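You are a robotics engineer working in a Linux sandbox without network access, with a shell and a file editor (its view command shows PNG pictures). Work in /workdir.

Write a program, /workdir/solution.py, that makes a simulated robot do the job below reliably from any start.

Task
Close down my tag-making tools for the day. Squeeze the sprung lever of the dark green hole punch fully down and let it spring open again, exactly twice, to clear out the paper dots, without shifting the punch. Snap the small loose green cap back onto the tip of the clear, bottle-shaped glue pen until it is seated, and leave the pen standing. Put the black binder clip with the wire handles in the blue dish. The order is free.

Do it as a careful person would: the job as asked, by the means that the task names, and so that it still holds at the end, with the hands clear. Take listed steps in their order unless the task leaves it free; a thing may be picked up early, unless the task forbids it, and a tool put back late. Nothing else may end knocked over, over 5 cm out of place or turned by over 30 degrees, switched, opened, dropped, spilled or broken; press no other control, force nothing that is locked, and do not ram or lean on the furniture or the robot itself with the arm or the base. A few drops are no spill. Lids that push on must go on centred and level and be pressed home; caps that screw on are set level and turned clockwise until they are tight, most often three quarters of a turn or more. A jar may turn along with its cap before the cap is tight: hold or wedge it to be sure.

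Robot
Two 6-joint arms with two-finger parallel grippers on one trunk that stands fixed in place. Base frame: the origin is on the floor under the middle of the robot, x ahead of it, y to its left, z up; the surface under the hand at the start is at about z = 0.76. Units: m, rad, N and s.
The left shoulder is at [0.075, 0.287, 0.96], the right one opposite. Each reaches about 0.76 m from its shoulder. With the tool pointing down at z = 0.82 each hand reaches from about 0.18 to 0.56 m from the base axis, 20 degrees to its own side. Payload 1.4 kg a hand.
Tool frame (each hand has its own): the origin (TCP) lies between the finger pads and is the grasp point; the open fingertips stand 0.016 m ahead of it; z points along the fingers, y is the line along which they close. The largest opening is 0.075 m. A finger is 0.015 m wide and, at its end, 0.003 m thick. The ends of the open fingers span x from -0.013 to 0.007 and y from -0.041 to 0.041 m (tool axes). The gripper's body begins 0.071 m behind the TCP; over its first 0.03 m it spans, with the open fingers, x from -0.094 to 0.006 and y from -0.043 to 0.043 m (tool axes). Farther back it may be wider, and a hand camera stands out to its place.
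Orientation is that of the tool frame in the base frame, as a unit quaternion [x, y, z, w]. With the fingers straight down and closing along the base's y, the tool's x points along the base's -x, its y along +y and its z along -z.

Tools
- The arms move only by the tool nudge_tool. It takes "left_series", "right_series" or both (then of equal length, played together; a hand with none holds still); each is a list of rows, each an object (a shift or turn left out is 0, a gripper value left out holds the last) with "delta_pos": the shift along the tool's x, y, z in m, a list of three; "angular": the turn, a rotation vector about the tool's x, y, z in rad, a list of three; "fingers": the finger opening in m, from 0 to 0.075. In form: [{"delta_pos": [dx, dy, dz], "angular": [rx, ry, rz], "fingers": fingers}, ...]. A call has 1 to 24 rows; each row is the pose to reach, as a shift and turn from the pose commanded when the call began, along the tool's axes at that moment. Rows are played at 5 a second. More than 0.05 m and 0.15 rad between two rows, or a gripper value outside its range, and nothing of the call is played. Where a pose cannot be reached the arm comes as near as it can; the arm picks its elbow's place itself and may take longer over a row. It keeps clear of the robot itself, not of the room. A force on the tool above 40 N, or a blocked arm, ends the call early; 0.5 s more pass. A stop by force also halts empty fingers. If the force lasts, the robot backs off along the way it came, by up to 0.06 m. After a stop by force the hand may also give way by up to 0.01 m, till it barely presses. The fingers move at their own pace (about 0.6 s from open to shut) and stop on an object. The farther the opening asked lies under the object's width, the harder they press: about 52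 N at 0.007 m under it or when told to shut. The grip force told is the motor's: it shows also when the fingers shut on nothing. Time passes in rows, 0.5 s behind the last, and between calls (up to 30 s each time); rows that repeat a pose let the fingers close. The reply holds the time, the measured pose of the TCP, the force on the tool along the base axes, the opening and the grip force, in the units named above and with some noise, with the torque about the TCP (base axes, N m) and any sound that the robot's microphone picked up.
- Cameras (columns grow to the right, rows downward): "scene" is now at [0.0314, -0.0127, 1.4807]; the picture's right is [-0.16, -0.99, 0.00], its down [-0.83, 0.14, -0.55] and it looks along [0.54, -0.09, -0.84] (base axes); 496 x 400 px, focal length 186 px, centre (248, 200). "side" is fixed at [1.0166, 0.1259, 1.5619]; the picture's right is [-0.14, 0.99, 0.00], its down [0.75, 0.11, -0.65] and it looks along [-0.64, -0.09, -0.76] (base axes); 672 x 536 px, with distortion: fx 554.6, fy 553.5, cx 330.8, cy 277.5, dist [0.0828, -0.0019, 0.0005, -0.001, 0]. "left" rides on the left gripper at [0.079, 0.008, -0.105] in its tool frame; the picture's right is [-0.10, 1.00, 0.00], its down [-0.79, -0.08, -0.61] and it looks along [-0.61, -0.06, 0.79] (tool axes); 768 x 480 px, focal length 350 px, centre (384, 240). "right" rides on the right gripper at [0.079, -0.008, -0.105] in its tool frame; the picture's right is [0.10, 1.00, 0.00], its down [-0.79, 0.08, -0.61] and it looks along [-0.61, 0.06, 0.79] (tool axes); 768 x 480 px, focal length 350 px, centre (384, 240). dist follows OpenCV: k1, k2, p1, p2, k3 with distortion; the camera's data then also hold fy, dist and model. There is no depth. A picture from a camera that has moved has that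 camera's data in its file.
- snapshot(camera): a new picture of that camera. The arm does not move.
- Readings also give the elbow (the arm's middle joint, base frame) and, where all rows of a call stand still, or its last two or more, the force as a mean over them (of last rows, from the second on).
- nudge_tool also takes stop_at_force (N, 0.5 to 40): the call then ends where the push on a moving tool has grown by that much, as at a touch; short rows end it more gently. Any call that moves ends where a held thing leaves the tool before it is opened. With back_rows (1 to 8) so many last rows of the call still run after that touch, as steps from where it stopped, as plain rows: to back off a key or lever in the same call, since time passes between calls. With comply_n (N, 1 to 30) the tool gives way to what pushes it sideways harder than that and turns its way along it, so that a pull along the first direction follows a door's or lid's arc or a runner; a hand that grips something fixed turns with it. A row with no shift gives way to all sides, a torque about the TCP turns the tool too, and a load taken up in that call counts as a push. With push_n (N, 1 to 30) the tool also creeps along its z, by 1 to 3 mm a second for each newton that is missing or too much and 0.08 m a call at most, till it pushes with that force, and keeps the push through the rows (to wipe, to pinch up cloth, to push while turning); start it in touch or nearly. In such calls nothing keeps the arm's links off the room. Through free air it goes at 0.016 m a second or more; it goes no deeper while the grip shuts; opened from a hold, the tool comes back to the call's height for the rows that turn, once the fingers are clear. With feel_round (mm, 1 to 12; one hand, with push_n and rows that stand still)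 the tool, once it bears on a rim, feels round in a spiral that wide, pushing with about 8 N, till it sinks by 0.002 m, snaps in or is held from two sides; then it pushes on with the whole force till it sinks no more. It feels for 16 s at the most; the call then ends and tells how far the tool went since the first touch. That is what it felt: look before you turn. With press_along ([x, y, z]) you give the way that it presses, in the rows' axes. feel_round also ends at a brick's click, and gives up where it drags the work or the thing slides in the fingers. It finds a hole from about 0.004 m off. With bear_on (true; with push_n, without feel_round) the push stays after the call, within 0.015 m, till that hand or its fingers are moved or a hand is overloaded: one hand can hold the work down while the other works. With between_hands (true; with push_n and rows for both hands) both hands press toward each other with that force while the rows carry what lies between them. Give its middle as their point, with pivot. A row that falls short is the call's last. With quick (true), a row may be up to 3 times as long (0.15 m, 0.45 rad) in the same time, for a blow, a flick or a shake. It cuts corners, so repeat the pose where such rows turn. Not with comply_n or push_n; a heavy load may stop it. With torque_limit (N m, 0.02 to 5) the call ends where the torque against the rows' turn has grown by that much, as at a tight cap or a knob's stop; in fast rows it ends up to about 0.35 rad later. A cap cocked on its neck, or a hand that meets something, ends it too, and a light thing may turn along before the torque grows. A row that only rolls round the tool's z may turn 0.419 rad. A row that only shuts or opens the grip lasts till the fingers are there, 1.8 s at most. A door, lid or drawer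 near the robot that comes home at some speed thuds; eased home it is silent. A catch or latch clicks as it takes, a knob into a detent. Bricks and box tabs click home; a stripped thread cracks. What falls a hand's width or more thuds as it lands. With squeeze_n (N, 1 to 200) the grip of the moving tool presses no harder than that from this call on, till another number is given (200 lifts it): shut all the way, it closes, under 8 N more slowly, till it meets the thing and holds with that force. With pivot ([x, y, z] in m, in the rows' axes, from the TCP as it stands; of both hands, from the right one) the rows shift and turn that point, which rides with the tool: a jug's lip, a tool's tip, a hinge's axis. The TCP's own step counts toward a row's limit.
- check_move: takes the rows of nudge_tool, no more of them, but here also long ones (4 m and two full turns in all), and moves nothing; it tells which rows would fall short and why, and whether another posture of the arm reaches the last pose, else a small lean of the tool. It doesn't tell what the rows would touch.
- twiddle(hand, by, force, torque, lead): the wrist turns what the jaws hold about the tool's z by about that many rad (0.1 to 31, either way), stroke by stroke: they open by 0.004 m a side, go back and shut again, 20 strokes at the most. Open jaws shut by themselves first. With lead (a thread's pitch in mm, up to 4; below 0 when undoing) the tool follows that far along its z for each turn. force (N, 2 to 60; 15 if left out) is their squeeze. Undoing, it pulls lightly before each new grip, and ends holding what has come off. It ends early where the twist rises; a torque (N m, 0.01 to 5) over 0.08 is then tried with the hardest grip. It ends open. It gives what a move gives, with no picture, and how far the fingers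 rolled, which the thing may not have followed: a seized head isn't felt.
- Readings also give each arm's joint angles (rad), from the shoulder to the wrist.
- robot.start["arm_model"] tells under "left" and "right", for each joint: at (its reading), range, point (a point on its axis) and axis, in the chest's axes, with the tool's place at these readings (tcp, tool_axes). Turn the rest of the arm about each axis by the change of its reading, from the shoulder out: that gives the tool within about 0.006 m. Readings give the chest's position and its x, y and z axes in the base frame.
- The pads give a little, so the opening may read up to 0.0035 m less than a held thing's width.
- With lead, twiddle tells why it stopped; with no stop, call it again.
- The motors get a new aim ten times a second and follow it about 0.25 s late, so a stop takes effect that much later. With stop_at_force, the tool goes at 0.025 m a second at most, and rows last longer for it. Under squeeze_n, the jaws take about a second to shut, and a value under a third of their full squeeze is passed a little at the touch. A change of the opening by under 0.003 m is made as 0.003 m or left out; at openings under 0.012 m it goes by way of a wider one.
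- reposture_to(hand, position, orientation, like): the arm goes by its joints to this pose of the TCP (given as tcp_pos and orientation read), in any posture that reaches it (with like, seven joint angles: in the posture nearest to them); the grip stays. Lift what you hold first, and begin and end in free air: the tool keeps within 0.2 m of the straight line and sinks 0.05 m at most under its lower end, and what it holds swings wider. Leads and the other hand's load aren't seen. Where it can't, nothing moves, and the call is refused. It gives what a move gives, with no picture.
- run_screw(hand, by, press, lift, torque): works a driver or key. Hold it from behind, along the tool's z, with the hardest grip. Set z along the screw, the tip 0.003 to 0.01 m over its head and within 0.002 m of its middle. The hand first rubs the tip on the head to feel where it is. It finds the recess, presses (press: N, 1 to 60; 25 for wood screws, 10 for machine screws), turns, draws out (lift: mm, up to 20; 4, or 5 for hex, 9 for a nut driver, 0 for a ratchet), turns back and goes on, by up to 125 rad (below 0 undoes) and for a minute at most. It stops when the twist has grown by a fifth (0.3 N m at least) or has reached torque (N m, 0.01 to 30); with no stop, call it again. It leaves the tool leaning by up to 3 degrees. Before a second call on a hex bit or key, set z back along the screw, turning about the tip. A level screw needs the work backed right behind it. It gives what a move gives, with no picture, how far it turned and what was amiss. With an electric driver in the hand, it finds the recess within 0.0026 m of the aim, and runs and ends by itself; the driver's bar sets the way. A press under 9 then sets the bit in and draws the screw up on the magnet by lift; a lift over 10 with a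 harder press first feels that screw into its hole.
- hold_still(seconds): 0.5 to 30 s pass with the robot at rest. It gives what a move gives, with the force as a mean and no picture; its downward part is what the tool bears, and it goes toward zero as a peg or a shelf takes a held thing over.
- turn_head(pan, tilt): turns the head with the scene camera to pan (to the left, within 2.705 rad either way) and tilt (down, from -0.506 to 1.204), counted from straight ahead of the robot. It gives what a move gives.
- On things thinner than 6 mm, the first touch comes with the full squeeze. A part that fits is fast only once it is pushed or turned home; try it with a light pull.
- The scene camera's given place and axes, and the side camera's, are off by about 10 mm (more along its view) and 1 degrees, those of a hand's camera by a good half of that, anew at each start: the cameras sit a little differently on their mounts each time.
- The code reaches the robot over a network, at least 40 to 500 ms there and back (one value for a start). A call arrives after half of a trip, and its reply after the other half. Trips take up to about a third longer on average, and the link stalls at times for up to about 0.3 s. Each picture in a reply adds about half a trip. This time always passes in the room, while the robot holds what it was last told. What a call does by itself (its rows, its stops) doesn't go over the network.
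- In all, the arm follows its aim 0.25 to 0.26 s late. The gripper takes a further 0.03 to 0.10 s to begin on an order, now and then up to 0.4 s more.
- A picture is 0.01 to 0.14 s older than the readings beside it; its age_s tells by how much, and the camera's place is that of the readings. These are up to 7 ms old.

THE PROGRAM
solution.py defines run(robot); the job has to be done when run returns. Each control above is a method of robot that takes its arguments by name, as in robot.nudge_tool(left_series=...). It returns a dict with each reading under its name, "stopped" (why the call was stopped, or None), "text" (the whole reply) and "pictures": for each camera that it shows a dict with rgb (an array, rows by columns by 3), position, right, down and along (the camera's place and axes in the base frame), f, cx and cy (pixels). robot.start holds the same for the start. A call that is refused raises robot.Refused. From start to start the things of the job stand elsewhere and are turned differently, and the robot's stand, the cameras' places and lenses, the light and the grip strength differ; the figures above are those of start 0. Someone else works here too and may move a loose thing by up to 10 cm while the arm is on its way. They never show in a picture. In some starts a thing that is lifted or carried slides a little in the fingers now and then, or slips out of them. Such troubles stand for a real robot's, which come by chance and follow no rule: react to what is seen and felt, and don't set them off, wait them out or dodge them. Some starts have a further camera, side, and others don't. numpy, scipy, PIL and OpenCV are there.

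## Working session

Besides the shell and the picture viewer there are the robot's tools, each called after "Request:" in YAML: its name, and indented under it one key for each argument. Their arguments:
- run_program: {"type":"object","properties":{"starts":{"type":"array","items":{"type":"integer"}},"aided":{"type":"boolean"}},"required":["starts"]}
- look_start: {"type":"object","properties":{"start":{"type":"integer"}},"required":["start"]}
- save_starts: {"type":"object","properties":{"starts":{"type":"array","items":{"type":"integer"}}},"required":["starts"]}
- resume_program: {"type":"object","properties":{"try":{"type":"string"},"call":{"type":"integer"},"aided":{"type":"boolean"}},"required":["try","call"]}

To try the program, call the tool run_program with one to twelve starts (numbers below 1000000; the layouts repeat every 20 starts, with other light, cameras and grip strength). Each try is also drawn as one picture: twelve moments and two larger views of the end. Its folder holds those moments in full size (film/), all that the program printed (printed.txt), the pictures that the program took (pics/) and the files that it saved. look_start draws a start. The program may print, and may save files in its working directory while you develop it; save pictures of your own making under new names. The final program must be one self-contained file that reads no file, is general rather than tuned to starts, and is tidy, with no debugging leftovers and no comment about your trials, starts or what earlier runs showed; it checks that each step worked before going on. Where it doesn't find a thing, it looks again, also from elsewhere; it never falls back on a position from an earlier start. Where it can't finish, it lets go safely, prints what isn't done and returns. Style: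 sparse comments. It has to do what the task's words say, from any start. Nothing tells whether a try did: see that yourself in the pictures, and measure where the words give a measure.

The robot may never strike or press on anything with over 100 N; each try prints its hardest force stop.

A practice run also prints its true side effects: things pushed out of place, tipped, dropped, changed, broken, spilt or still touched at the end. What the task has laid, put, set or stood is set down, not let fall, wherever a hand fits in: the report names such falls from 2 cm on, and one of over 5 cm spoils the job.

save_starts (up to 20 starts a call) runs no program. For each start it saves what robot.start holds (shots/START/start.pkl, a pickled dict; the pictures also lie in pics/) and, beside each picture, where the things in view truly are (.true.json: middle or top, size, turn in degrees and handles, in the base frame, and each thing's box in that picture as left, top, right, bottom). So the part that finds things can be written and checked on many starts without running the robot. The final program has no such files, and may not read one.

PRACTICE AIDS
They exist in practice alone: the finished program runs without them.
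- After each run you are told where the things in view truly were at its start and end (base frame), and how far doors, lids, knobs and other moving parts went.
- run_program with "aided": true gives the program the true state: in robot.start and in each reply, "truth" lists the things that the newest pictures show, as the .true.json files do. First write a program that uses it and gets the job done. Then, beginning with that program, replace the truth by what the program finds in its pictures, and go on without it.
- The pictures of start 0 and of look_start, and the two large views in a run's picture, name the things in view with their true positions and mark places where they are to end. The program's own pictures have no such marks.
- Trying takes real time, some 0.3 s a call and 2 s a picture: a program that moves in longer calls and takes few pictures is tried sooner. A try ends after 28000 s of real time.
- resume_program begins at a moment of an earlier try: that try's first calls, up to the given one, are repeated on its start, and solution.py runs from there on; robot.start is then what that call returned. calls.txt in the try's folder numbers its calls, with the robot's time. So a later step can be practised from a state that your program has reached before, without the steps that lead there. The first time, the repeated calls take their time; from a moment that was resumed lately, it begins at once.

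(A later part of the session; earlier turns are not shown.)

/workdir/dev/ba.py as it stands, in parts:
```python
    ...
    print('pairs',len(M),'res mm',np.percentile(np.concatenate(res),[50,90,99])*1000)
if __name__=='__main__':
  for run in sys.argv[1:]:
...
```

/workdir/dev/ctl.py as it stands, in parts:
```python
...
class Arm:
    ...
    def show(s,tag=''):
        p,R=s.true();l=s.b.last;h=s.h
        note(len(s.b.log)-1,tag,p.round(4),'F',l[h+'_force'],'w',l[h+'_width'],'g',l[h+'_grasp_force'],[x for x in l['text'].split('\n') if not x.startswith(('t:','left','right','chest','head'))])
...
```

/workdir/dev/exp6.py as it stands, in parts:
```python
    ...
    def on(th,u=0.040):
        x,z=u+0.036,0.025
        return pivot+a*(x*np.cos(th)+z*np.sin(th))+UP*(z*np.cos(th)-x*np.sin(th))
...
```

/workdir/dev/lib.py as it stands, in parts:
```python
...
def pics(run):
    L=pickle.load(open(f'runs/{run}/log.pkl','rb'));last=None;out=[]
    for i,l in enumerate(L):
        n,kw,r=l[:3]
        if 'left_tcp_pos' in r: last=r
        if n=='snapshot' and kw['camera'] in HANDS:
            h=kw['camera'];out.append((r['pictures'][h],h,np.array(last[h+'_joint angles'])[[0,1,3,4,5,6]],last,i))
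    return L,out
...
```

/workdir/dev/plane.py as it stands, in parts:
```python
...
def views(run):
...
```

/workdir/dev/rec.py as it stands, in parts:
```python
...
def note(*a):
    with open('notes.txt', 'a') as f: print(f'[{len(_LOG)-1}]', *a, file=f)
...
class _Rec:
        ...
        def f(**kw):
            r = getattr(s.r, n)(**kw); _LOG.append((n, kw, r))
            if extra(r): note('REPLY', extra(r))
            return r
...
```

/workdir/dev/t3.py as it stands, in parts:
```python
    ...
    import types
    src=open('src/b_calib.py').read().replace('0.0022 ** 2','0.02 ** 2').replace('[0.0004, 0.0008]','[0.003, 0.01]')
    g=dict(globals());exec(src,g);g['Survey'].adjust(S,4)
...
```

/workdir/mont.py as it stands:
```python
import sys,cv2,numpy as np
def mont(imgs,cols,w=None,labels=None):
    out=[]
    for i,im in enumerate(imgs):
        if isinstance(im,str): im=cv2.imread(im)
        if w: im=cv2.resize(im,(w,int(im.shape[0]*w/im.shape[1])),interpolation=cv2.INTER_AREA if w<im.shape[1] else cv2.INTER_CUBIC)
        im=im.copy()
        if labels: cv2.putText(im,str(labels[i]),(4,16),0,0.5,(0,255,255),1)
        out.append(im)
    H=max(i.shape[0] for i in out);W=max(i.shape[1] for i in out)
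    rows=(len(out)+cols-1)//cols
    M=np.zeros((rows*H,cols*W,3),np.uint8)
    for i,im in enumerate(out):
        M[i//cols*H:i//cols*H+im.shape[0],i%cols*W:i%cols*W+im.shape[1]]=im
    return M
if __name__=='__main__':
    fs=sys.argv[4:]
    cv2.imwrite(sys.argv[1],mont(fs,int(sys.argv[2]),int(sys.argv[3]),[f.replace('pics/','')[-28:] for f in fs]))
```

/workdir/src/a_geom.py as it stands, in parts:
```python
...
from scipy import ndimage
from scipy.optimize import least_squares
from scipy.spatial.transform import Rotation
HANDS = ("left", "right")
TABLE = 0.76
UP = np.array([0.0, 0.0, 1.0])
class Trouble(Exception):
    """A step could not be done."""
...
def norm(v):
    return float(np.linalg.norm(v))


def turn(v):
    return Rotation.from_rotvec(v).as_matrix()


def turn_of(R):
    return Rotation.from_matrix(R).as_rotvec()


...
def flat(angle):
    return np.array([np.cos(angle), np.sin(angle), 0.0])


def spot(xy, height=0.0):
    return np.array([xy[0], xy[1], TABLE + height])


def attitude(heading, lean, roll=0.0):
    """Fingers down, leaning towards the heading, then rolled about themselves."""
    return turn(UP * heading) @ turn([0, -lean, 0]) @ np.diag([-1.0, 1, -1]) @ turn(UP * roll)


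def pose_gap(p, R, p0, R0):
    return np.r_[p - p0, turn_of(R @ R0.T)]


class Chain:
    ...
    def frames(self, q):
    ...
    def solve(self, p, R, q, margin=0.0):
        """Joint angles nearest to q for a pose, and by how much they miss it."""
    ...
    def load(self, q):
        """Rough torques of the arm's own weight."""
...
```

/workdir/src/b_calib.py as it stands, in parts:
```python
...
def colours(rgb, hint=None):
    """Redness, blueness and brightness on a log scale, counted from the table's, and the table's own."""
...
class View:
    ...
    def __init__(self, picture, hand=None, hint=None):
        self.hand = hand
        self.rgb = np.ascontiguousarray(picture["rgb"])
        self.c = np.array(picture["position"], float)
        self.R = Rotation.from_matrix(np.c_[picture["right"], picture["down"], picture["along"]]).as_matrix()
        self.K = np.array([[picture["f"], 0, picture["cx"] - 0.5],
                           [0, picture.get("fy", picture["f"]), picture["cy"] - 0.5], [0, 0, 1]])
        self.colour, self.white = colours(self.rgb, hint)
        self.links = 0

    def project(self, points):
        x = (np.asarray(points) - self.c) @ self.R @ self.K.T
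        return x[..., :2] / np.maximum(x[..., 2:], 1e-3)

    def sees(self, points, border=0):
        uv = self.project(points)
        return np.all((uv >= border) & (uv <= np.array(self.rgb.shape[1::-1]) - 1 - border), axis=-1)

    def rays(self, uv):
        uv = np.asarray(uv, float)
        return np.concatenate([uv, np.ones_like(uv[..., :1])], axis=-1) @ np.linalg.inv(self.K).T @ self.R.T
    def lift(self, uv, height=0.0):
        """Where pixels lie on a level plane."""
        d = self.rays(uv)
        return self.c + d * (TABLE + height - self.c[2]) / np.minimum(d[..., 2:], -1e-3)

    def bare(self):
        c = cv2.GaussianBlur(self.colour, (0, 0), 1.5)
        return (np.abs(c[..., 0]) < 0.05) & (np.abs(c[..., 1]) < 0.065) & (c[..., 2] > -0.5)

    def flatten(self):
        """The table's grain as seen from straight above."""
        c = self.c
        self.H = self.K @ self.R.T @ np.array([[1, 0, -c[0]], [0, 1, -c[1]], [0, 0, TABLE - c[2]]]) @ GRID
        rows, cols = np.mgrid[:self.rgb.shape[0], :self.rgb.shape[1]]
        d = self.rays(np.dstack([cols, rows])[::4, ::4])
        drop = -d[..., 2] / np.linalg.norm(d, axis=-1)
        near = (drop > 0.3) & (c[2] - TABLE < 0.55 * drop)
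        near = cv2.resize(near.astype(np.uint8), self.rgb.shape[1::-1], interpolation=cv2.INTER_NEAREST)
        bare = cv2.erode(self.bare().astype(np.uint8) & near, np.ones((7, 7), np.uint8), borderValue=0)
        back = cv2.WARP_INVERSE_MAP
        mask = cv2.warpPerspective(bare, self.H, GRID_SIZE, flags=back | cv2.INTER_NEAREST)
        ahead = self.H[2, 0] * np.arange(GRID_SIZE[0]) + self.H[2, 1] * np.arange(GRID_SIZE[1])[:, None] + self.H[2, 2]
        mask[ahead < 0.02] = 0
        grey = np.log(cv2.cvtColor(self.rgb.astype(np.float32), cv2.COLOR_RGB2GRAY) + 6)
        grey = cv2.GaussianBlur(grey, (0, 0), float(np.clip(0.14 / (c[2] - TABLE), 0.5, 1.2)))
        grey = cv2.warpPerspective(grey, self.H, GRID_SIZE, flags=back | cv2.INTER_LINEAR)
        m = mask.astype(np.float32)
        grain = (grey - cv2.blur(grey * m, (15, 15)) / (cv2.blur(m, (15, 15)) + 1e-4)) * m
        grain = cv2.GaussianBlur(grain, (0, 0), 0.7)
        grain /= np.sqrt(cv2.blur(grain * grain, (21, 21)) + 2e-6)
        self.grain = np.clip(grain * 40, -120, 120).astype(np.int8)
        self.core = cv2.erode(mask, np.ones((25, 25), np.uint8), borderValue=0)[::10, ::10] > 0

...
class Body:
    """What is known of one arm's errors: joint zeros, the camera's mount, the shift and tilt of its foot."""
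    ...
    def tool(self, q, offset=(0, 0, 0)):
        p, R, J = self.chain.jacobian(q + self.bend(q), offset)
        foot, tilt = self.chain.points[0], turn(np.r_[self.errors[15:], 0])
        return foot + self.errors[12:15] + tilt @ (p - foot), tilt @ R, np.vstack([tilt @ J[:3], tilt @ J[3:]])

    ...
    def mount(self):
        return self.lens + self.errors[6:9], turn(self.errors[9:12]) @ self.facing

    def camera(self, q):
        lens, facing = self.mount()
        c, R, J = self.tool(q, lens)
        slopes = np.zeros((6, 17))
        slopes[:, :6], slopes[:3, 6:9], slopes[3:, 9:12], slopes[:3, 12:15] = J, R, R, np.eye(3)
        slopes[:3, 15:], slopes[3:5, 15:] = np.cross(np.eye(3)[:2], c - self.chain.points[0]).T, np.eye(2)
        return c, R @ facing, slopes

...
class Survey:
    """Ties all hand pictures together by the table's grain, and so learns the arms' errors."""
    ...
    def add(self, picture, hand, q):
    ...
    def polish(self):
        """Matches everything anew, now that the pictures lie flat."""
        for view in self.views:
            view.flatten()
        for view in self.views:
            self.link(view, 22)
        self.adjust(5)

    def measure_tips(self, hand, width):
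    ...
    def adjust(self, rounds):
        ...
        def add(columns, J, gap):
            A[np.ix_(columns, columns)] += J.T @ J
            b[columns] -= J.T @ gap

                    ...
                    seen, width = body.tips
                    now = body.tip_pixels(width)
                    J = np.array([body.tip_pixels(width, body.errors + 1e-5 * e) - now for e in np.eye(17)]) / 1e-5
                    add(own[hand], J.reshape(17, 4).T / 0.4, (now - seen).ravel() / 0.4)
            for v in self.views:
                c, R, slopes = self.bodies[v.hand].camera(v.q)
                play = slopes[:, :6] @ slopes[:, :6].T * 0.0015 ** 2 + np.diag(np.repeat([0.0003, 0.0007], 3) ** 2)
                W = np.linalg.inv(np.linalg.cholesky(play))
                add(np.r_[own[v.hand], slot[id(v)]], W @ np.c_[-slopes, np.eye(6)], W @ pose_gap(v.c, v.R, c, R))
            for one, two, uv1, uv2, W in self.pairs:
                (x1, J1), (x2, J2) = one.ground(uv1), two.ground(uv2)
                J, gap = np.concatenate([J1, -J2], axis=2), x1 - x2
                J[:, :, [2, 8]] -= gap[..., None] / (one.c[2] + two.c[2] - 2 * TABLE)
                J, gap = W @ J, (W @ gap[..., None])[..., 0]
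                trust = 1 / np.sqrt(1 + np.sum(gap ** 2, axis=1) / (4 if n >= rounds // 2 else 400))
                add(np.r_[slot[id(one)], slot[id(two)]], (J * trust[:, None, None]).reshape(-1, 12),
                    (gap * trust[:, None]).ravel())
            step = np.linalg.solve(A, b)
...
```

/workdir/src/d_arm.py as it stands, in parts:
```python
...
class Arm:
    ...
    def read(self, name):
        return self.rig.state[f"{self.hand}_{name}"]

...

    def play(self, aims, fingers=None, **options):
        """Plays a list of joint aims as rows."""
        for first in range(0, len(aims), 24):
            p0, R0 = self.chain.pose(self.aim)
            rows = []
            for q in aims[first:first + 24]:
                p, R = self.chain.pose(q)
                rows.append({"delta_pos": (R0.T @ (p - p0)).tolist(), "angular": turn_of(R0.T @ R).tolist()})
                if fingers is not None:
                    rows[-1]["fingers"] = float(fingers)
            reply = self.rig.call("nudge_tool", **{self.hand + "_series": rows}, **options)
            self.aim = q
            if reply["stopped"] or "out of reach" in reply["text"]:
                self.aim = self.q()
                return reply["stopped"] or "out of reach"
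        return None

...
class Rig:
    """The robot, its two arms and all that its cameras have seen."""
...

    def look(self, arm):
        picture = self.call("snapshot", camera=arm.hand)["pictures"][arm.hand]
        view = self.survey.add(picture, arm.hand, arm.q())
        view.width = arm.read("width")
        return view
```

```bash
cd /workdir; cp -r src src_v0; python3 - <<'E'
import re
a=open('src/a_geom.py').read()
a=a.replace("from scipy.optimize import least_squares","from scipy.optimize import minimize")
a=a.replace('''def pose_gap(''','''def ramp(x, low, high):
    return np.clip((x - low) / (high - low), 0, 1)


def lathe(*profile):
    """Points on a turned shape, from (height, radius) pairs in mm."""
    a = np.arange(20) * np.pi / 10
    return np.vstack([np.c_[r * np.cos(a), r * np.sin(a), np.full(20, z)] for z, r in profile]) / 1000


def prism(half, *outline):
    """Corners of an outline of (x, z) pairs in mm, drawn out to both sides."""
    return np.array([(x, side * half, z) for x, z in outline for side in (-1, 1)]) / 1000


def block(half, x0, x1, z0, z1):
    return prism(half, (x0, z0), (x1, z0), (x1, z1), (x0, z1))


def gripper(width):
    """The convex parts of a hand, in its tool frame: two fingers, body, wrist, camera."""
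    finger = np.array([(-4, 0, 15.8), (7.8, 0, 15.8), (-4, 3, 15.8), (7.8, 3, 15.8),
                       (-90, 0, -64), (11, 0, -64), (-90, 12, -64), (11, 26, -64)]) / 1000 + [0, width / 2, 0]
    return [finger, finger * [1, -1, 1], block(50, -94, 10, -100, -64),
            block(32, -78, -10, -200, -100), block(20, 70, 104, -136, -102)]


def pose_gap(''')
open('src/a_geom.py','w').write(a)

b=open('src/b_calib.py').read()
b=b.replace('''        self.colour, self.white = colours(self.rgb, hint)
        self.links = 0
''','''        colour, self.white = colours(self.rgb, hint)
        red, blue, light = cv2.split(cv2.GaussianBlur(colour, (0, 0), 1.5))
        self.bare = (np.abs(red) < 0.05) & (np.abs(blue) < 0.065) & (light > -0.5)
        pale = ramp(-red, 0.015, 0.05) * ramp(red, -0.2, -0.15) * ramp(light, -0.9, -0.6) * ramp(-blue, 0, 0.03)
        red, blue, light = cv2.split(cv2.GaussianBlur(colour, (0, 0), 0.7))
        paints = {"green": ramp(-red, 0.1, 0.22) * ramp(-blue, -0.02, 0.02),
                  "blue": ramp(-red, 0.08, 0.16) * ramp(blue, -0.03, 0.02),
                  "black": ramp(-light, 0.55, 0.9) * ramp(-np.abs(red), -0.16, -0.1), "pale": pale}
        self.paints = {name: (255 * paint).astype(np.uint8) for name, paint in paints.items()}
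        self.dull = (light < -0.3) & (red > -0.12)
        self.clear = np.full(light.shape, 255, np.uint8)
        self.links = 0
''')
b=b.replace('''    def bare(self):
        c = cv2.GaussianBlur(self.colour, (0, 0), 1.5)
        return (np.abs(c[..., 0]) < 0.05) & (np.abs(c[..., 1]) < 0.065) & (c[..., 2] > -0.5)
''','''    def hide(self, parts):
        """Marks what the robot's own parts cover."""
        mask = np.zeros_like(self.clear)
        for part in parts:
            ahead = part[(part - self.c) @ self.R[:, 2] > 0.02]
            if len(ahead) > 3:
                cv2.fillConvexPoly(mask, cv2.convexHull(np.round(self.project(ahead)).astype(np.int32)), 1)
        inner = cv2.erode(mask, np.ones((41, 41), np.uint8))
        outer = cv2.dilate(mask, np.ones((19, 19), np.uint8))
        self.clear[cv2.dilate(inner | (outer & self.dull), np.ones((3, 3), np.uint8)) > 0] = 0
''')
b=b.replace("self.bare().astype(np.uint8) & near","self.bare.astype(np.uint8) & near")
b=b.replace('''                add(np.r_[own[v.hand], slot[id(v)]], W @ np.c_[-slopes, np.eye(6)], W @ pose_gap(v.c, v.R, c, R))
''','''                gap = W @ pose_gap(v.c, v.R, c, R)
                trust = 1 / np.sqrt(1 + gap @ gap / 30)
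                add(np.r_[own[v.hand], slot[id(v)]], trust * W @ np.c_[-slopes, np.eye(6)], trust * gap)
''')
open('src/b_calib.py','w').write(b)

d=open('src/d_arm.py').read()
d=d.replace('''    def play(self''','''    def parts(self, q=None, width=None):
        """The convex parts of the hand and the forearm, in the room."""
        q = self.q() if q is None else q
        p, R, _ = self.body.tool(q)
        points = self.chain.frames(q)[2]
        cube = block(40, -40, 40, -40, 40)
        hand = [p + part @ R.T for part in gripper(self.read("width") if width is None else width)]
        return hand + [np.vstack([points[i] + cube, points[i + 1] + cube]) for i in (2, 3, 4)]

    def play(self''')
d=d.replace('''        view.width = arm.read("width")
''','''        view.hide(arm.parts()[:3] + self.other(arm).parts())
''')
d=d.replace('''    def look(self''','''    def other(self, arm):
        return self.arms[HANDS[arm.hand == "left"]]

    def look(self''')
open('src/d_arm.py','w').write(d)
E
cat > src/c_things.py <<'E'
# ---------------------------------------------------------------- finding things

class Patch:
    """The part of a view round a thing, for trying outlines on."""

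    SIZE = 128

    def __init__(self, view, shape, p, R, slack=0.008):
        self.view, self.shape = view, shape
        uv = view.project(p + shape.points @ R.T)
        scale = view.K[0, 0] / max((p - view.c) @ view.R[:, 2], 0.03)
        span = np.ptp(uv, axis=0).max() + 2 * (slack + shape.rim) * scale
        self.zoom = self.SIZE / span
        self.corner = (uv.min(axis=0) + uv.max(axis=0) - span) / 2
        self.rim = int(max(3, 2 * shape.rim * scale * self.zoom))
        M = np.c_[np.eye(2), -self.corner] * self.zoom
        self.paint, self.clear = (cv2.warpAffine(image, M, (self.SIZE,) * 2).astype(np.float32).ravel() / 255
                                  for image in (view.paints[shape.paint], view.clear))
        self.paint *= self.clear
        self.sharpness = min(1.0, scale * shape.span / 40) * min(1.0, scale / 1400)

    def draw(self, p, R):
        body, around = np.zeros((2, self.SIZE, self.SIZE), np.uint8)
        for solid, value in self.shape.solids:
            uv = (self.view.project(p + solid @ R.T) - self.corner) * self.zoom
            hull = cv2.convexHull(np.round(np.clip(uv, -2000, 2000) * 16).astype(np.int32))
            cv2.fillConvexPoly(body, hull, value, cv2.LINE_AA, 4)
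            cv2.fillConvexPoly(around, hull, 1, cv2.LINE_8, 4)
        return body, cv2.dilate(around, np.ones((self.rim | 1,) * 2, np.uint8))

    def score(self, p, R):
        """How well the outline and the paint agree, and how much that counts."""
        body, around = self.draw(p, R)
        body = body.ravel().astype(np.float32) / 255
        both, seen = body @ self.paint, body @ self.clear
        share = seen / max(body.sum(), 1)
        return both / max(seen + around.ravel() @ self.paint - both, 1), ramp(share, 0.3, 0.9)


def agreement(patches, p, R):
    """The mean score in several pictures, and how many pictures' worth of the thing they show."""
    scores, shares = np.array([patch.score(p, R) for patch in patches]).reshape(-1, 2).T
    weights = shares * [patch.sharpness for patch in patches]
    return scores @ weights / max(weights.sum(), 1e-6), shares.sum()


def climb(score, start, steps, fine=0.04):
    simplex = np.vstack([np.zeros(len(steps)), np.eye(len(steps))])
    options = {"initial_simplex": simplex, "xatol": fine, "fatol": 1, "maxfev": 150}
    best = minimize(lambda v: -score(start + v * steps), simplex[0], method="Nelder-Mead", options=options)
    return start + best.x * steps


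class Shape:
    """The look of a thing on the table; its place is (x, y, yaw)."""

    def __init__(self, paint, solids, enough, covers=(), turns=False, rim=0.004):
        self.paint, self.enough, self.turns, self.rim = paint, enough, turns, rim
        self.solids = [(s, 255) for s in solids] + [(s, 0) for s in covers]
        self.points = np.vstack([s for s, _ in self.solids])
        self.middle = (np.vstack(solids).min(axis=0) + np.vstack(solids).max(axis=0)) / 2
        self.span = np.ptp(self.points, axis=0).max()

    @staticmethod
    def pose(place):
        return spot(place), turn(UP * place[2])

    def patches(self, views, place):
        return [Patch(v, self, *self.pose(place)) for v in views if v.sees(spot(place, self.middle[2]), 4)]

    def judge(self, views, place):
        return agreement(self.patches(views, place), *self.pose(place))

    def fit(self, views, place, step=0.003, fine=0.04):
        patches = [patch for patch in self.patches(views, place) if patch.score(*self.pose(place))[1] > 0]
        patches = sorted(patches, key=lambda patch: -patch.sharpness)[:6]
        if not patches:
            return place
        free = 3 if self.turns else 2
        steps = np.array([step, step, 2 * step / self.span])[:free]
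        best = climb(lambda v: agreement(patches, *self.pose(np.r_[v, place[free:]]))[0], place[:free], steps, fine)
        return np.r_[best, place[free:]]

    def guesses(self, view):
        """Places at which blobs of the right paint and size could be the thing."""
        mask = ((view.paints[self.paint] > 127) & (view.clear > 0)).astype(np.uint8)
        mask = cv2.morphologyEx(mask, cv2.MORPH_OPEN, np.ones((5, 5) if self.paint == "pale" else (3, 3), np.uint8))
        _, _, stats, centres = cv2.connectedComponentsWithStats(mask)
        for area, centre in zip(stats[1:, cv2.CC_STAT_AREA], centres[1:]):
            p = spot(view.lift(centre, self.middle[2]))
            if area < 25 or not (0.05 < p[0] < 0.95 and abs(p[1]) < 0.7) or norm(p - view.c) > 0.7:
                continue
            full = cv2.contourArea(cv2.convexHull(view.project(p + self.points).astype(np.float32)))
            if not 0.2 < area / full < 2:
                continue
            tried = []
            for yaw in np.arange(18 if self.turns else 1) * np.pi / 9:
                place = np.r_[(p - turn(UP * yaw) @ self.middle)[:2], yaw]
                tried.append((self.judge([view], place)[0], place))
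            score, place = max(tried, key=lambda t: t[0])
            if score > 0.5 * self.enough:
                yield self.fit([view], place, 0.004, 0.25)

    def find(self, views, shown=1.5):
        """The best score that the thing gets in these views, and its place; None if too low."""
        places = [place for view in views for place in self.guesses(view)]
        places.sort(key=lambda place: -np.prod(np.minimum(self.judge(views, place), (1, 3))))
        found = []
        while places and len(found) < 4:
            place = self.fit(views, places.pop(0))
            if self.turns:
                about = np.r_[place[:2] + 2 * self.middle[0] * flat(place[2])[:2], place[2] + np.pi]
                place = max(place, self.fit(views, about), key=lambda v: self.judge(views, v)[0])
            score, seen = self.judge(views, place)
            found.append((score * (seen >= shown), place))
            places = [v for v in places if norm(v[:2] - place[:2]) > 0.25 * self.span + 0.004]
        best = max(found, key=lambda f: f[0], default=(0, None))
        return best if best[0] > self.enough else (best[0], None)


CAP_SOLIDS = [lathe((0, 6.6), (6, 6.6), (10, 6), (13, 5.2), (15.3, 4.3)), lathe((15, 1.9), (19, 1.9))]
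LYING = turn([0, np.pi / 2, 0])
CAP = Shape("green", CAP_SOLIDS, 0.6)
LYING_CAP = Shape("green", [(s - 0.008 * UP) @ LYING.T + 0.0064 * UP for s in CAP_SOLIDS], 0.6, turns=True)
PEN = Shape("pale", [lathe((20, 11.5), (35, 14.5), (55, 16), (75, 15), (90, 12.3), (99.5, 10.8))], 0.4, rim=0.008)
PUNCH = Shape("green", [block(24.5, -48.5, 48.5, 3, 13), block(17, -38, -10, 13, 41),
                        prism(14, (-40, 34), (-40, 37), (13, 51), (13, 48))], 0.6,
              covers=[prism(17.5, (12.5, 50), (12.5, 51.5), (55.5, 63.5), (55.5, 62))], turns=True, rim=0.008)
CLIP = Shape("black", [prism(16, (-10, 0), (7, 0), (12, 8), (7, 17), (-10, 17))], 0.55, turns=True)
DISH = Shape("blue", [lathe((22, 49), (33, 55))], 0.6, rim=0.01)


def edge_strength(view, points, outward):
    """How sharply the picture changes across these points."""
    uv = view.project(points)
    across = view.project(points + 0.0005 * outward) - uv
    across /= np.linalg.norm(across, axis=-1, keepdims=True) + 1e-9
    image = np.log(cv2.GaussianBlur(view.rgb.astype(np.float32), (0, 0), 0.6) + 6)

    def sample(source, at):
        return cv2.remap(source, at.astype(np.float32), None, cv2.INTER_LINEAR)

    step = sample(image, uv + across) - sample(image, uv - across)
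    tint = step - step.mean(axis=-1, keepdims=True)
    strength = np.hypot(step.mean(axis=-1), 2 * np.linalg.norm(tint, axis=-1))
    return np.tanh(strength / 0.15) * (sample(cv2.erode(view.clear, np.ones((5, 5), np.uint8)), uv) > 250)


def pen_axis(views, place):
    """Sharpens the pen's place on the edges of its foot, collar and nozzle."""
    offsets = np.stack(np.meshgrid(*[np.arange(-20, 21) * 0.00025] * 2, [0.0]), axis=-1).reshape(-1, 1, 3)
    heights = np.r_[np.linspace(1, 16, 12), np.linspace(94, 99, 8), np.linspace(102, 111, 6)] / 1000
    radii = np.interp(heights * 1000, (0, 17, 93, 99.5, 100, 113.5), (11, 11.3, 10.8, 10.8, 3.4, 0.8)) / 1000
    total = np.zeros(len(offsets))
    for view in views:
        back = np.arctan2(view.c[1] - place[1], view.c[0] - place[0])
        outward = np.array([flat(back + a) for a in np.r_[[-1.53] * 26, [1.53] * 26, np.linspace(-1.2, 1.2, 12)]])
        points = outward * np.r_[radii, radii, [0.011] * 12][:, None] + np.r_[heights, heights, [0] * 12][:, None] * UP
        total += edge_strength(view, spot(place) + offsets + points, outward).sum(axis=1)
    total = ndimage.gaussian_filter(total.reshape(41, 41), 1.5, mode="nearest")
    return place + offsets[np.argmax(total), 0]


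def wire_strength(views, place):
    """How plainly the clip's wire handles show on the side that this place has them."""
    p, R = Shape.pose(place)
    points = np.array([[(x, side * (y + 0.07 * (x - 0.018)), 0.008) for x in np.arange(0.018, 0.037, 0.001)]
                       for side in (-1, 1) for y in np.arange(0.003, 0.008, 0.0005)])
    return sum(edge_strength(v, p + points @ R.T, R[:, 1]).mean(axis=1).reshape(2, -1).max(axis=1).sum() for v in views)


E
cat > dev/t12.py <<'E'
from lib import *
class Fake:
    def __init__(s,st): s.start=st
def replay(run,keep=None):
    L,P=pics(run);rig=Rig(Fake(L[0][2]))
    for n,(pic,h,q,last,i) in enumerate(P):
        if keep and n not in keep: continue
        rig.state=last;rig.call=lambda *a,**k:{'pictures':{h:pic}}
        v=rig.look(rig.arms[h]);v.call=i
    rig.call=None
    return rig
def overlay(v,shape,place,size=200):
    p=Patch(v,shape,*shape.pose(place));b,a=p.draw(*shape.pose(place))
    M=np.c_[np.eye(2),-p.corner]*p.zoom*size/128
    im=cv2.warpAffine(v.rgb[...,::-1].copy(),M,(size,size),flags=cv2.INTER_CUBIC)
    pm=cv2.resize(np.dstack([(1-p.clear).reshape(128,128)*200,p.paint.reshape(128,128)*255,0*b]).astype(np.uint8),(size,size))
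    cs,_=cv2.findContours((cv2.resize(b,(size,size))>127).astype(np.uint8),cv2.RETR_LIST,cv2.CHAIN_APPROX_NONE)
    for x in(im,pm): cv2.drawContours(x,cs,-1,(0,0,255),1)
    return np.hstack([im[::-1,::-1],pm[::-1,::-1]]),p.score(*shape.pose(place))
if __name__=='__main__':
  for s in(0,20,15):
    rig=replay(f'003_start{s}',set(range(0,52,3)));S=rig.survey
    for h in HANDS: S.measure_tips(h,0.075)
    S.polish();print([v.links for v in S.views])
    ims=[];lab=[]
    for name,sh in dict(cap=CAP,lying=LYING_CAP,pen=PEN,punch=PUNCH,clip=CLIP,dish=DISH).items():
        t=time.time();sc,pl=sh.find(S.views);print(s,name,round(sc,2),pl,round(time.time()-t,1))
        if pl is None or name=='lying': continue
        if name=='pen': print(pen_axis(S.views,pl))
        if name=='clip': print(wire_strength(S.views,pl),wire_strength(S.views,pl+[0,0,np.pi]))
        vs=[v for v in S.views if v.sees(spot(pl),10)]
        vs=[vs[int(i)] for i in np.linspace(0,len(vs)-1,6)]
        for v in vs:
            im,sc=overlay(v,sh,pl,150);ims.append(im);lab.append('%.2f %.2f'%sc)
    cv2.imwrite(f'v/o{s}.png',mont(ims,6,None,lab))
  cv2.imwrite('v/b.png',mont([np.where(v.clear[...,None]>0,v.rgb[...,::-1],v.rgb[...,::-1]//2+np.array([120,0,0],np.uint8)) for v in S.views[::3]],3,600))
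E
cd dev; export OMP_NUM_THREADS=1 OPENBLAS_NUM_THREADS=1; python3 t12.py
```

```text
[10, 4, 5, 15, 10, 10, 4, 4, 10, 8, 9, 4, 6, 11, 8, 9, 9, 8]
0 cap 0.83 [ 0.485 -0.022  0.   ] 1.0
0 lying 0.71 [ 0.486 -0.023  5.499] 3.4
0 pen 0.69 [ 0.385 -0.068  0.   ] 1.2
[ 0.385 -0.068  0.   ]
0 punch 0.83 [ 0.322 -0.186  5.44 ] 0.8
0 clip 0.8 [0.449 0.073 2.376] 4.2
12.016901 3.2914505
0 dish 0.91 [0.726 0.16  0.   ] 1.6
[10, 4, 5, 15, 11, 11, 4, 4, 12, 8, 7, 4, 6, 10, 8, 8, 9, 8]
20 cap 0.84 [ 0.485 -0.02   0.   ] 1.4
20 lying 0.71 [ 0.487 -0.021  5.526] 4.1
20 pen 0.69 [ 0.385 -0.066  0.   ] 1.5
[ 0.385 -0.066  0.   ]
20 punch 0.82 [ 0.323 -0.184  5.445] 1.3
20 clip 0.8 [0.449 0.075 2.371] 4.2
12.680613 3.9028883
20 dish 0.91 [0.726 0.163 0.   ] 1.6
[8, 4, 10, 9, 8, 12, 5, 4, 11, 6, 9, 6, 6, 9, 7, 7, 16, 7]
15 cap 0.86 [0.556 0.077 0.   ] 1.2
15 lying 0.76 [0.557 0.078 0.571] 2.7
15 pen 0.52 [ 0.427 -0.025  0.   ] 1.3
[ 0.425 -0.025  0.   ]
15 punch 0.78 [ 0.561 -0.152 -0.017] 1.7
15 clip 0.8 [0.47  0.135 5.756] 3.9
2.130196 12.189882
15 dish 0.87 [0.626 0.192 0.   ] 1.4
```

View /workdir/v/o15.png

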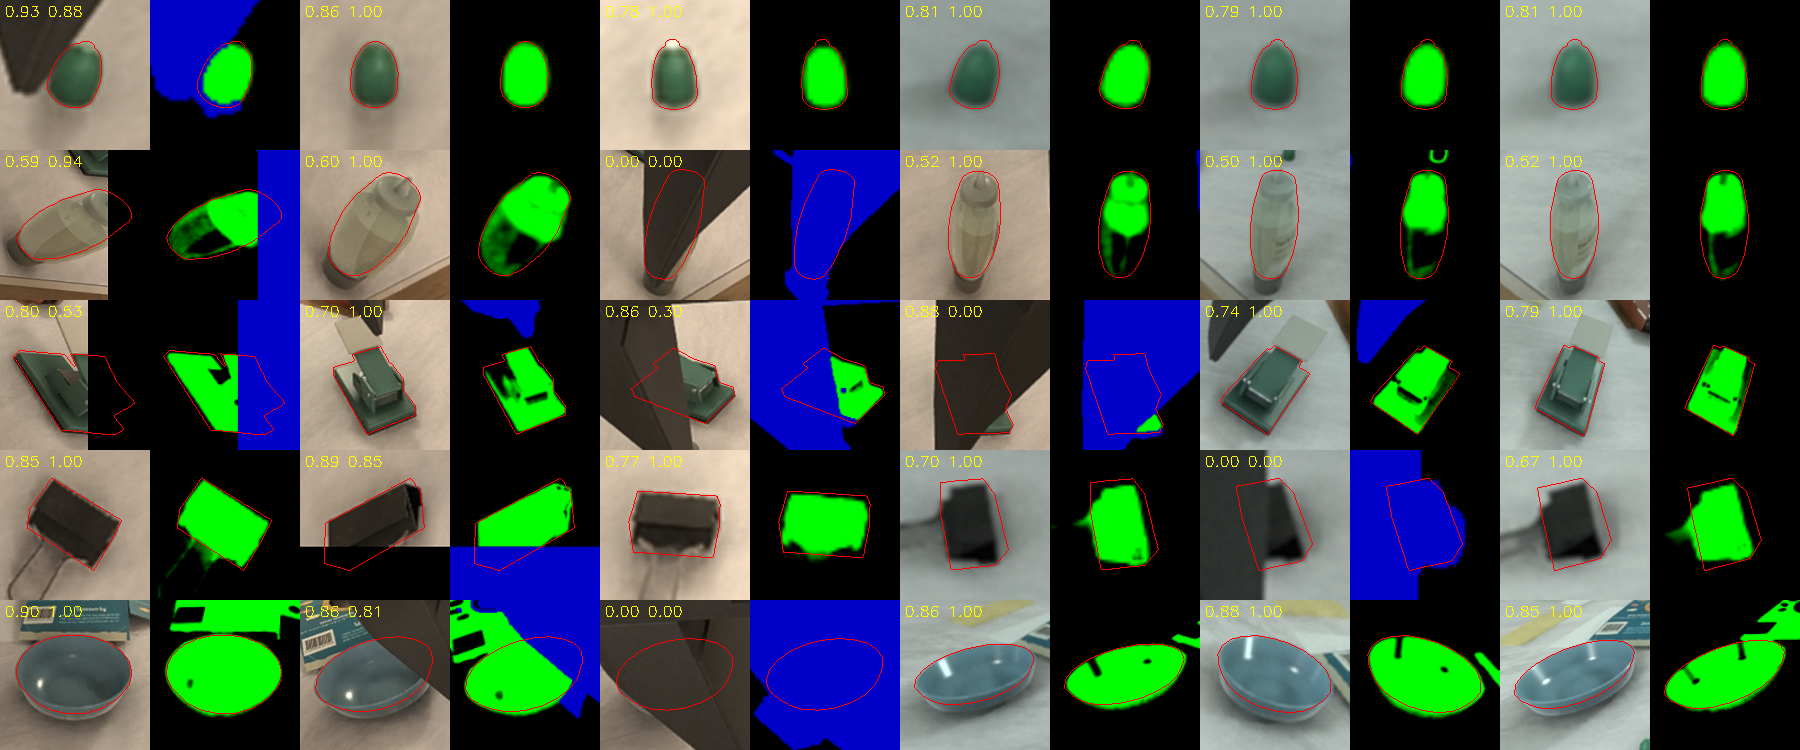

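View /workdir/v/b.png

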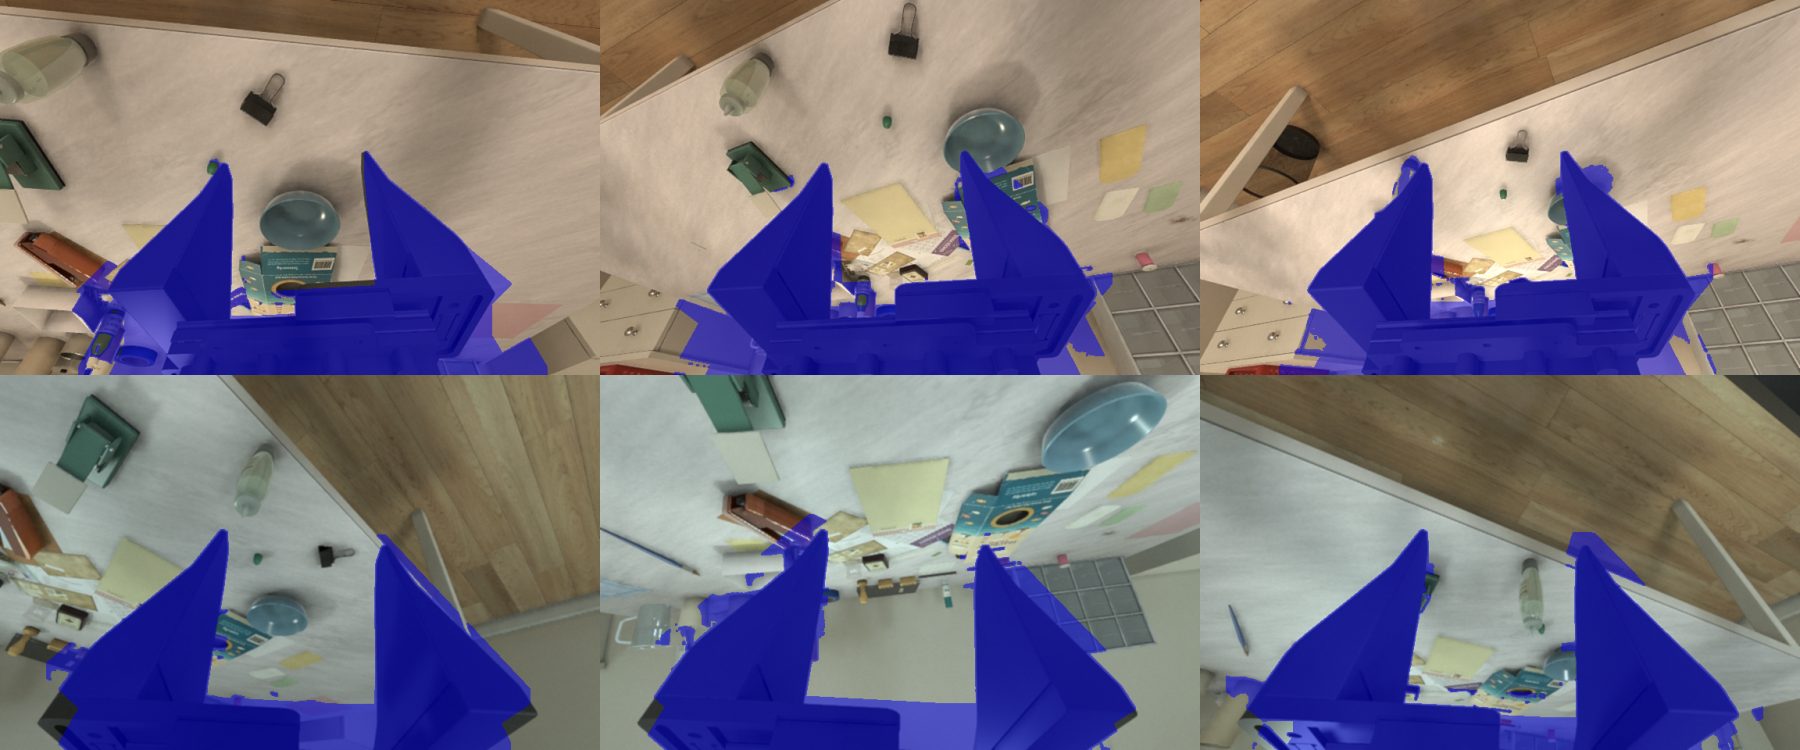

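```bash
cd /workdir; python3 - <<'E'
b=open('src/b_calib.py').read()
b=b.replace('''        pale = ramp(-red, 0.015, 0.05) * ramp(red, -0.2, -0.15) * ramp(light, -0.9, -0.6) * ramp(-blue, 0, 0.03)
''','''        pale = ramp(-red - 0.4 * blue, 0.03, 0.07) * ramp(red, -0.2, -0.15) * ramp(blue, -0.24, -0.18)
        pale *= ramp(light, -0.9, -0.6) * ramp(-blue, 0, 0.03) * ramp(-red, -0.02, 0.01)
''')
b=b.replace('''        self.clear = np.full(light.shape, 255, np.uint8)
''','')
b=b.replace("mask = np.zeros_like(self.clear)","mask = np.zeros(self.dull.shape, np.uint8)")
b=b.replace("self.clear[cv2.dilate(inner | (outer & self.dull), np.ones((3, 3), np.uint8)) > 0] = 0","self.clear = 255 * (1 - cv2.dilate(inner | (outer & self.dull), np.ones((3, 3), np.uint8)))")
open('src/b_calib.py','w').write(b)
c=open('src/c_things.py').read()
c=c.replace("lathe((22, 49), (33, 55))","lathe((12, 41), (22, 49), (33, 55))")
c=c.replace("lathe((15, 1.9), (19, 1.9))","lathe((15, 1.9), (18, 1.5))")
open('src/c_things.py','w').write(c)
E
cat > src/d_arm.py <<'E'
# ---------------------------------------------------------------- motion

GAINS = np.array([80.0, 77.0, 80.0, 19.5, 10.0, 10.0])
LAG = np.array([0.004, 0.011, 0.006, 0.003, 0.004, 0.004])
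OPEN = 0.075
HIGH = TABLE + 0.155
TIP = np.array([0.003, 0, 0.0158])


class Arm:
    """Moves one arm by true poses."""

    def __init__(self, rig, hand):
        self.rig, self.hand = rig, hand
        self.body = rig.survey.bodies[hand]
        self.chain = self.body.chain
        self.foot = self.chain.points[0]
        self.side = np.sign(self.foot[1])
        self.aim = self.q()

    def read(self, name):
        return self.rig.state[f"{self.hand}_{name}"]

    def q(self):
        rough = np.array(self.read("joint angles"))[self.chain.used]
        R = Rotation.from_quat(self.read("orientation")).as_matrix()
        return self.chain.solve(np.array(self.read("tcp_pos")), R, rough, -0.1)[0]

    def pose(self, point=(0, 0, 0)):
        return self.body.tool(self.q(), point)[:2]

    def heading(self, p):
        return np.arctan2(p[1] - self.foot[1], p[0] - self.foot[0])

    def distance(self, p):
        return norm(p[:2] - self.foot[:2])

    def joints(self, p, R, margin=0.02):
        seed = np.r_[self.heading(p), 0.6, 1.3, 0.8, 1.57, 0] * [self.chain.axes[0, 2], 1, 1, 1, 1, 1]
        return self.body.joints(p, R, seed, margin)

    def reaches(self, p, R):
        return self.joints(p, R, 0.06)[1] < 5e-4

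    def parts(self, q, width):
        """The convex parts of the hand and the forearm, in the room."""
        p, R, _ = self.body.tool(q)
        points = self.chain.frames(q)[2]
        cube = block(40, -40, 40, -40, 40)
        forearm = [np.vstack([points[i] + cube, points[i + 1] + cube]) for i in (2, 3, 4)]
        return [p + part @ R.T for part in gripper(width)] + forearm

    def play(self, aims, fingers=None):
        """Plays a list of joint aims as rows."""
        for first in range(0, len(aims), 24):
            p0, R0 = self.chain.pose(self.aim)
            rows = []
            for q in aims[first:first + 24]:
                p, R = self.chain.pose(q)
                rows.append({"delta_pos": (R0.T @ (p - p0)).tolist(), "angular": turn_of(R0.T @ R).tolist()})
                if fingers is not None:
                    rows[-1]["fingers"] = float(fingers)
            reply = self.rig.call("nudge_tool", **{self.hand + "_series": rows})
            self.aim = q
            if reply["stopped"] or "out of reach" in reply["text"]:
                self.aim = self.q()
                return reply["stopped"] or "out of reach"
        return None

    def glide(self, goals, pace=0.035, fingers=None):
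        """Goes through joint aims, in rows no longer than the pace."""
        aims, low, high = [self.aim], self.chain.limits[:, 0] + 0.01, self.chain.limits[:, 1] - 0.01
        for goal in goals:
            start, goal = aims[-1], np.clip(goal, low, high)
            gap = pose_gap(*self.chain.pose(goal), *self.chain.pose(start))
            count = np.ceil(max(norm(gap[:3]) / pace, norm(gap[3:]) / 0.11, np.abs(goal - start).max() / 0.1, 1))
            aims += [start + (goal - start) * (i + 1) / count for i in range(int(count))]
        return self.play(aims[1:] + aims[-1:], fingers)

    def line(self, p, R, q):
        """Joint angles along the straight line from the pose at q."""
        p0, R0, _ = self.body.tool(q)
        swing = turn_of(R @ R0.T)
        count = int(np.ceil(max(norm(p - p0) / 0.03, norm(swing) / 0.1, 1)))
        path = []
        for t in np.arange(1, count + 1) / count:
            q = self.body.joints(p0 + t * (p - p0), turn(t * swing) @ R0, q, 0.02)[0]
            path.append(q)
        return path

    def follow(self, path, **options):
        aims = [q + LAG * np.clip((q - before) / 0.006, -1, 1) for before, q in zip([self.q()] + path, path)]
        stopped = self.glide(aims, **options)
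        q = self.q()
        if not stopped and np.abs((self.aim - q) / LAG).max() > 8:
            self.aim = q
        return stopped

    def move(self, p, R, **options):
        return self.follow(self.line(p, R, self.q()), **options)

    def ascent(self, q):
        """Joint angles straight up from q, till the whole hand is above the things on the table."""
        p, R, _ = self.body.tool(q)
        lowest = p[2] + (np.vstack(gripper(OPEN)) @ R[2]).min()
        return self.line(p + UP * (HIGH - lowest), R, q) if lowest < HIGH - 0.003 else []

    def rise(self, **options):
        path = self.ascent(self.q())
        if path:
            self.follow(path, **options)

    def travel(self, p, R, fingers=None):
        """Goes up, over and down to a pose."""
        self.rise()
        goal = self.joints(p, R)[0]
        path = self.ascent(goal)[::-1] + [goal]
        if self.follow(path[:1], fingers=fingers) or (len(path) > 1 and self.follow(path[1:])):
            raise Trouble(f"the {self.hand} arm was stopped on its way")

    def park(self):
        p = np.array([0.25, 0.48 * self.side, 0.99])
        if norm(self.pose()[0] - p) > 0.03:
            self.travel(p, attitude(self.heading(p), 0.1), OPEN)

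    def fingers(self, width):
        self.play([self.aim] * 4, width)
        return self.read("width")

    def correction(self, gap, J):
        """The small turn of the joints that makes up a gap in the pose, best of all in its position."""
        weight = 1 / np.repeat([0.0003, 0.02], 3)
        A = J * weight[:, None]
        return np.linalg.solve(A.T @ A + np.diag(1e6 / np.array([10, 10, 2, 10, 10, 5]) ** 2), A.T @ (gap * weight))

    def settle(self, p, R, point, within=0.0006, tries=10):
        """Brings a point of the tool to p in spite of the joints' friction."""
        for n in range(tries + 1):
            q = self.q()
            now, R0, J = self.body.tool(q, point)
            gap = pose_gap(p, R, now, R0)
            if n == tries or (norm(gap[:3]) < within * (1 + n / tries) and norm(gap[3:]) < 0.025):
                note("  settle", n, (gap * 1000).round(1))  #D
                return gap[:3]
            step, lead = self.correction(gap, J), self.aim - q
            moving = np.abs(step) * np.linalg.norm(J[:3], axis=0) > 0.00025
            ahead = np.where(lead * np.sign(step) > 0.5 * LAG, lead, 0.7 * LAG * np.sign(step))
            self.glide([np.where(moving, q + step + np.clip(ahead, -3 * LAG, 3 * LAG), q + 0.7 * lead)])

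    def bearing(self, q, force, point):
        """The aim at which the arm, standing at q, presses a point of the tool down with this force."""
        return q - force * self.body.tool(q, point)[2][2] / GAINS

    def push(self, point):
        """The force with which the joints press a point of the tool down."""
        q = self.q()
        lever = self.body.tool(q, point)[2][2]
        return -(GAINS * (self.aim - q)) @ lever / (lever @ lever)


class Rig:
    """The robot, its two arms and all that its cameras have seen."""

    def __init__(self, robot):
        self.robot, self.state = robot, robot.start
        self.survey = Survey(robot.start)
        self.arms = {hand: Arm(self, hand) for hand in HANDS}
        self.snaps = 0

    def call(self, name, **arguments):
        try:
            reply = getattr(self.robot, name)(**arguments)
        except self.robot.Refused as refusal:
            raise Trouble(f"a move was refused ({refusal})") from None
        if "left_tcp_pos" in reply:
            self.state = reply
        self.snaps += sum(line.startswith("heard") and "snap" in line for line in reply["text"].splitlines())
        return reply

    def other(self, arm):
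        return self.arms[HANDS[arm.hand == "left"]]

    def look(self, arm):
        picture = self.call("snapshot", camera=arm.hand)["pictures"][arm.hand]
        view = self.survey.add(picture, arm.hand, arm.q())
        other = self.other(arm)
        view.width, view.beside = arm.read("width"), other.parts(other.q(), other.read("width"))
        view.call = len(_LOG) - 1  #D
        self.mask(view)
        return view

    def mask(self, view):
        p, R = self.survey.bodies[view.hand].holder(view)
        view.hide([p + part @ R.T for part in gripper(view.width)[:3]] + view.beside)


E
python3 - <<'E'
b=open('/workdir/src/b_calib.py').read()
b=b.replace('''    def camera(self, q):''','''    def holder(self, view):
        """The tool's pose when this view was taken."""
        lens, facing = self.mount()
        R = view.R @ facing.T
        return view.c - R @ lens, R

    def camera(self, q):''')
b=b.rstrip('\n')+'\n\n\n'
open('/workdir/src/b_calib.py','w').write(b)
E
cd dev; python3 - <<'E'
from lib import *
st=pickle.load(open('shots/0/start.pkl','rb'))
for h in HANDS:
    B=Body(st,h);print(B.chain.axes,B.chain.points,B.chain.zero)
    for p,l in(([0.5,0.1,0.78],0.45),([0.3,0.1,0.95],0.1),([0.3,-0.2,0.82],0.2)):
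        p=np.array(p);f=B.chain.points[0];hd=np.arctan2(p[1]-f[1],p[0]-f[0]);print(hd,B.joints(p,attitude(hd,l),B.chain.zero))
E
```

```text
[[ 0.     0.    -1.   ]
 [ 0.671  0.741  0.   ]
 [ 0.671  0.741  0.   ]
 [ 0.671  0.741  0.   ]
 [ 0.741 -0.671 -0.008]
 [ 0.002 -0.01   1.   ]] [[0.06  0.3   0.919]
 [0.075 0.287 0.96 ]
 [0.118 0.247 1.217]
 [0.305 0.078 1.225]
 [0.334 0.052 1.15 ]
 [0.305 0.079 1.115]] [0.736 0.225 1.557 1.367 1.577 0.732]
-0.42681583316402927 (array([ 0.427,  0.766,  1.588,  0.32 ,  1.571, -0.   ]), 2.870386003767124e-07)
-0.6949841274517375 (array([0.695, 0.229, 1.663, 1.137, 1.571, 0.   ]), 1.2279667614402513e-05)
-1.1233543623640434 (array([ 1.123,  1.391,  0.184,  1.345,  1.571, -0.   ]), 0.030047873867703866)
[[ 0.     0.     1.   ]
 [-0.494  0.87   0.   ]
 [-0.494  0.87   0.   ]
 [-0.494  0.87   0.   ]
 [-0.87  -0.494 -0.004]
 [-0.     0.009 -1.   ]] [[ 0.06  -0.3    0.919]
 [ 0.077 -0.29   0.96 ]
 [ 0.129 -0.261  1.217]
 [ 0.348 -0.137  1.225]
 [ 0.383 -0.117  1.151]
 [ 0.348 -0.136  1.116]] [0.516 0.225 1.554 1.358 1.563 0.515]
0.7376906116540862 (array([0.738, 1.337, 0.469, 0.865, 1.571, 0.   ]), 1.3674591774732063e-06)
1.0302665121287313 (array([1.03 , 1.022, 0.365, 1.535, 1.571, 0.   ]), 0.08968199697319838)
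0.39443603760194623 (array([0.395, 0.141, 2.334, 0.457, 1.571, 0.   ]), 6.780159423705619e-06)
```

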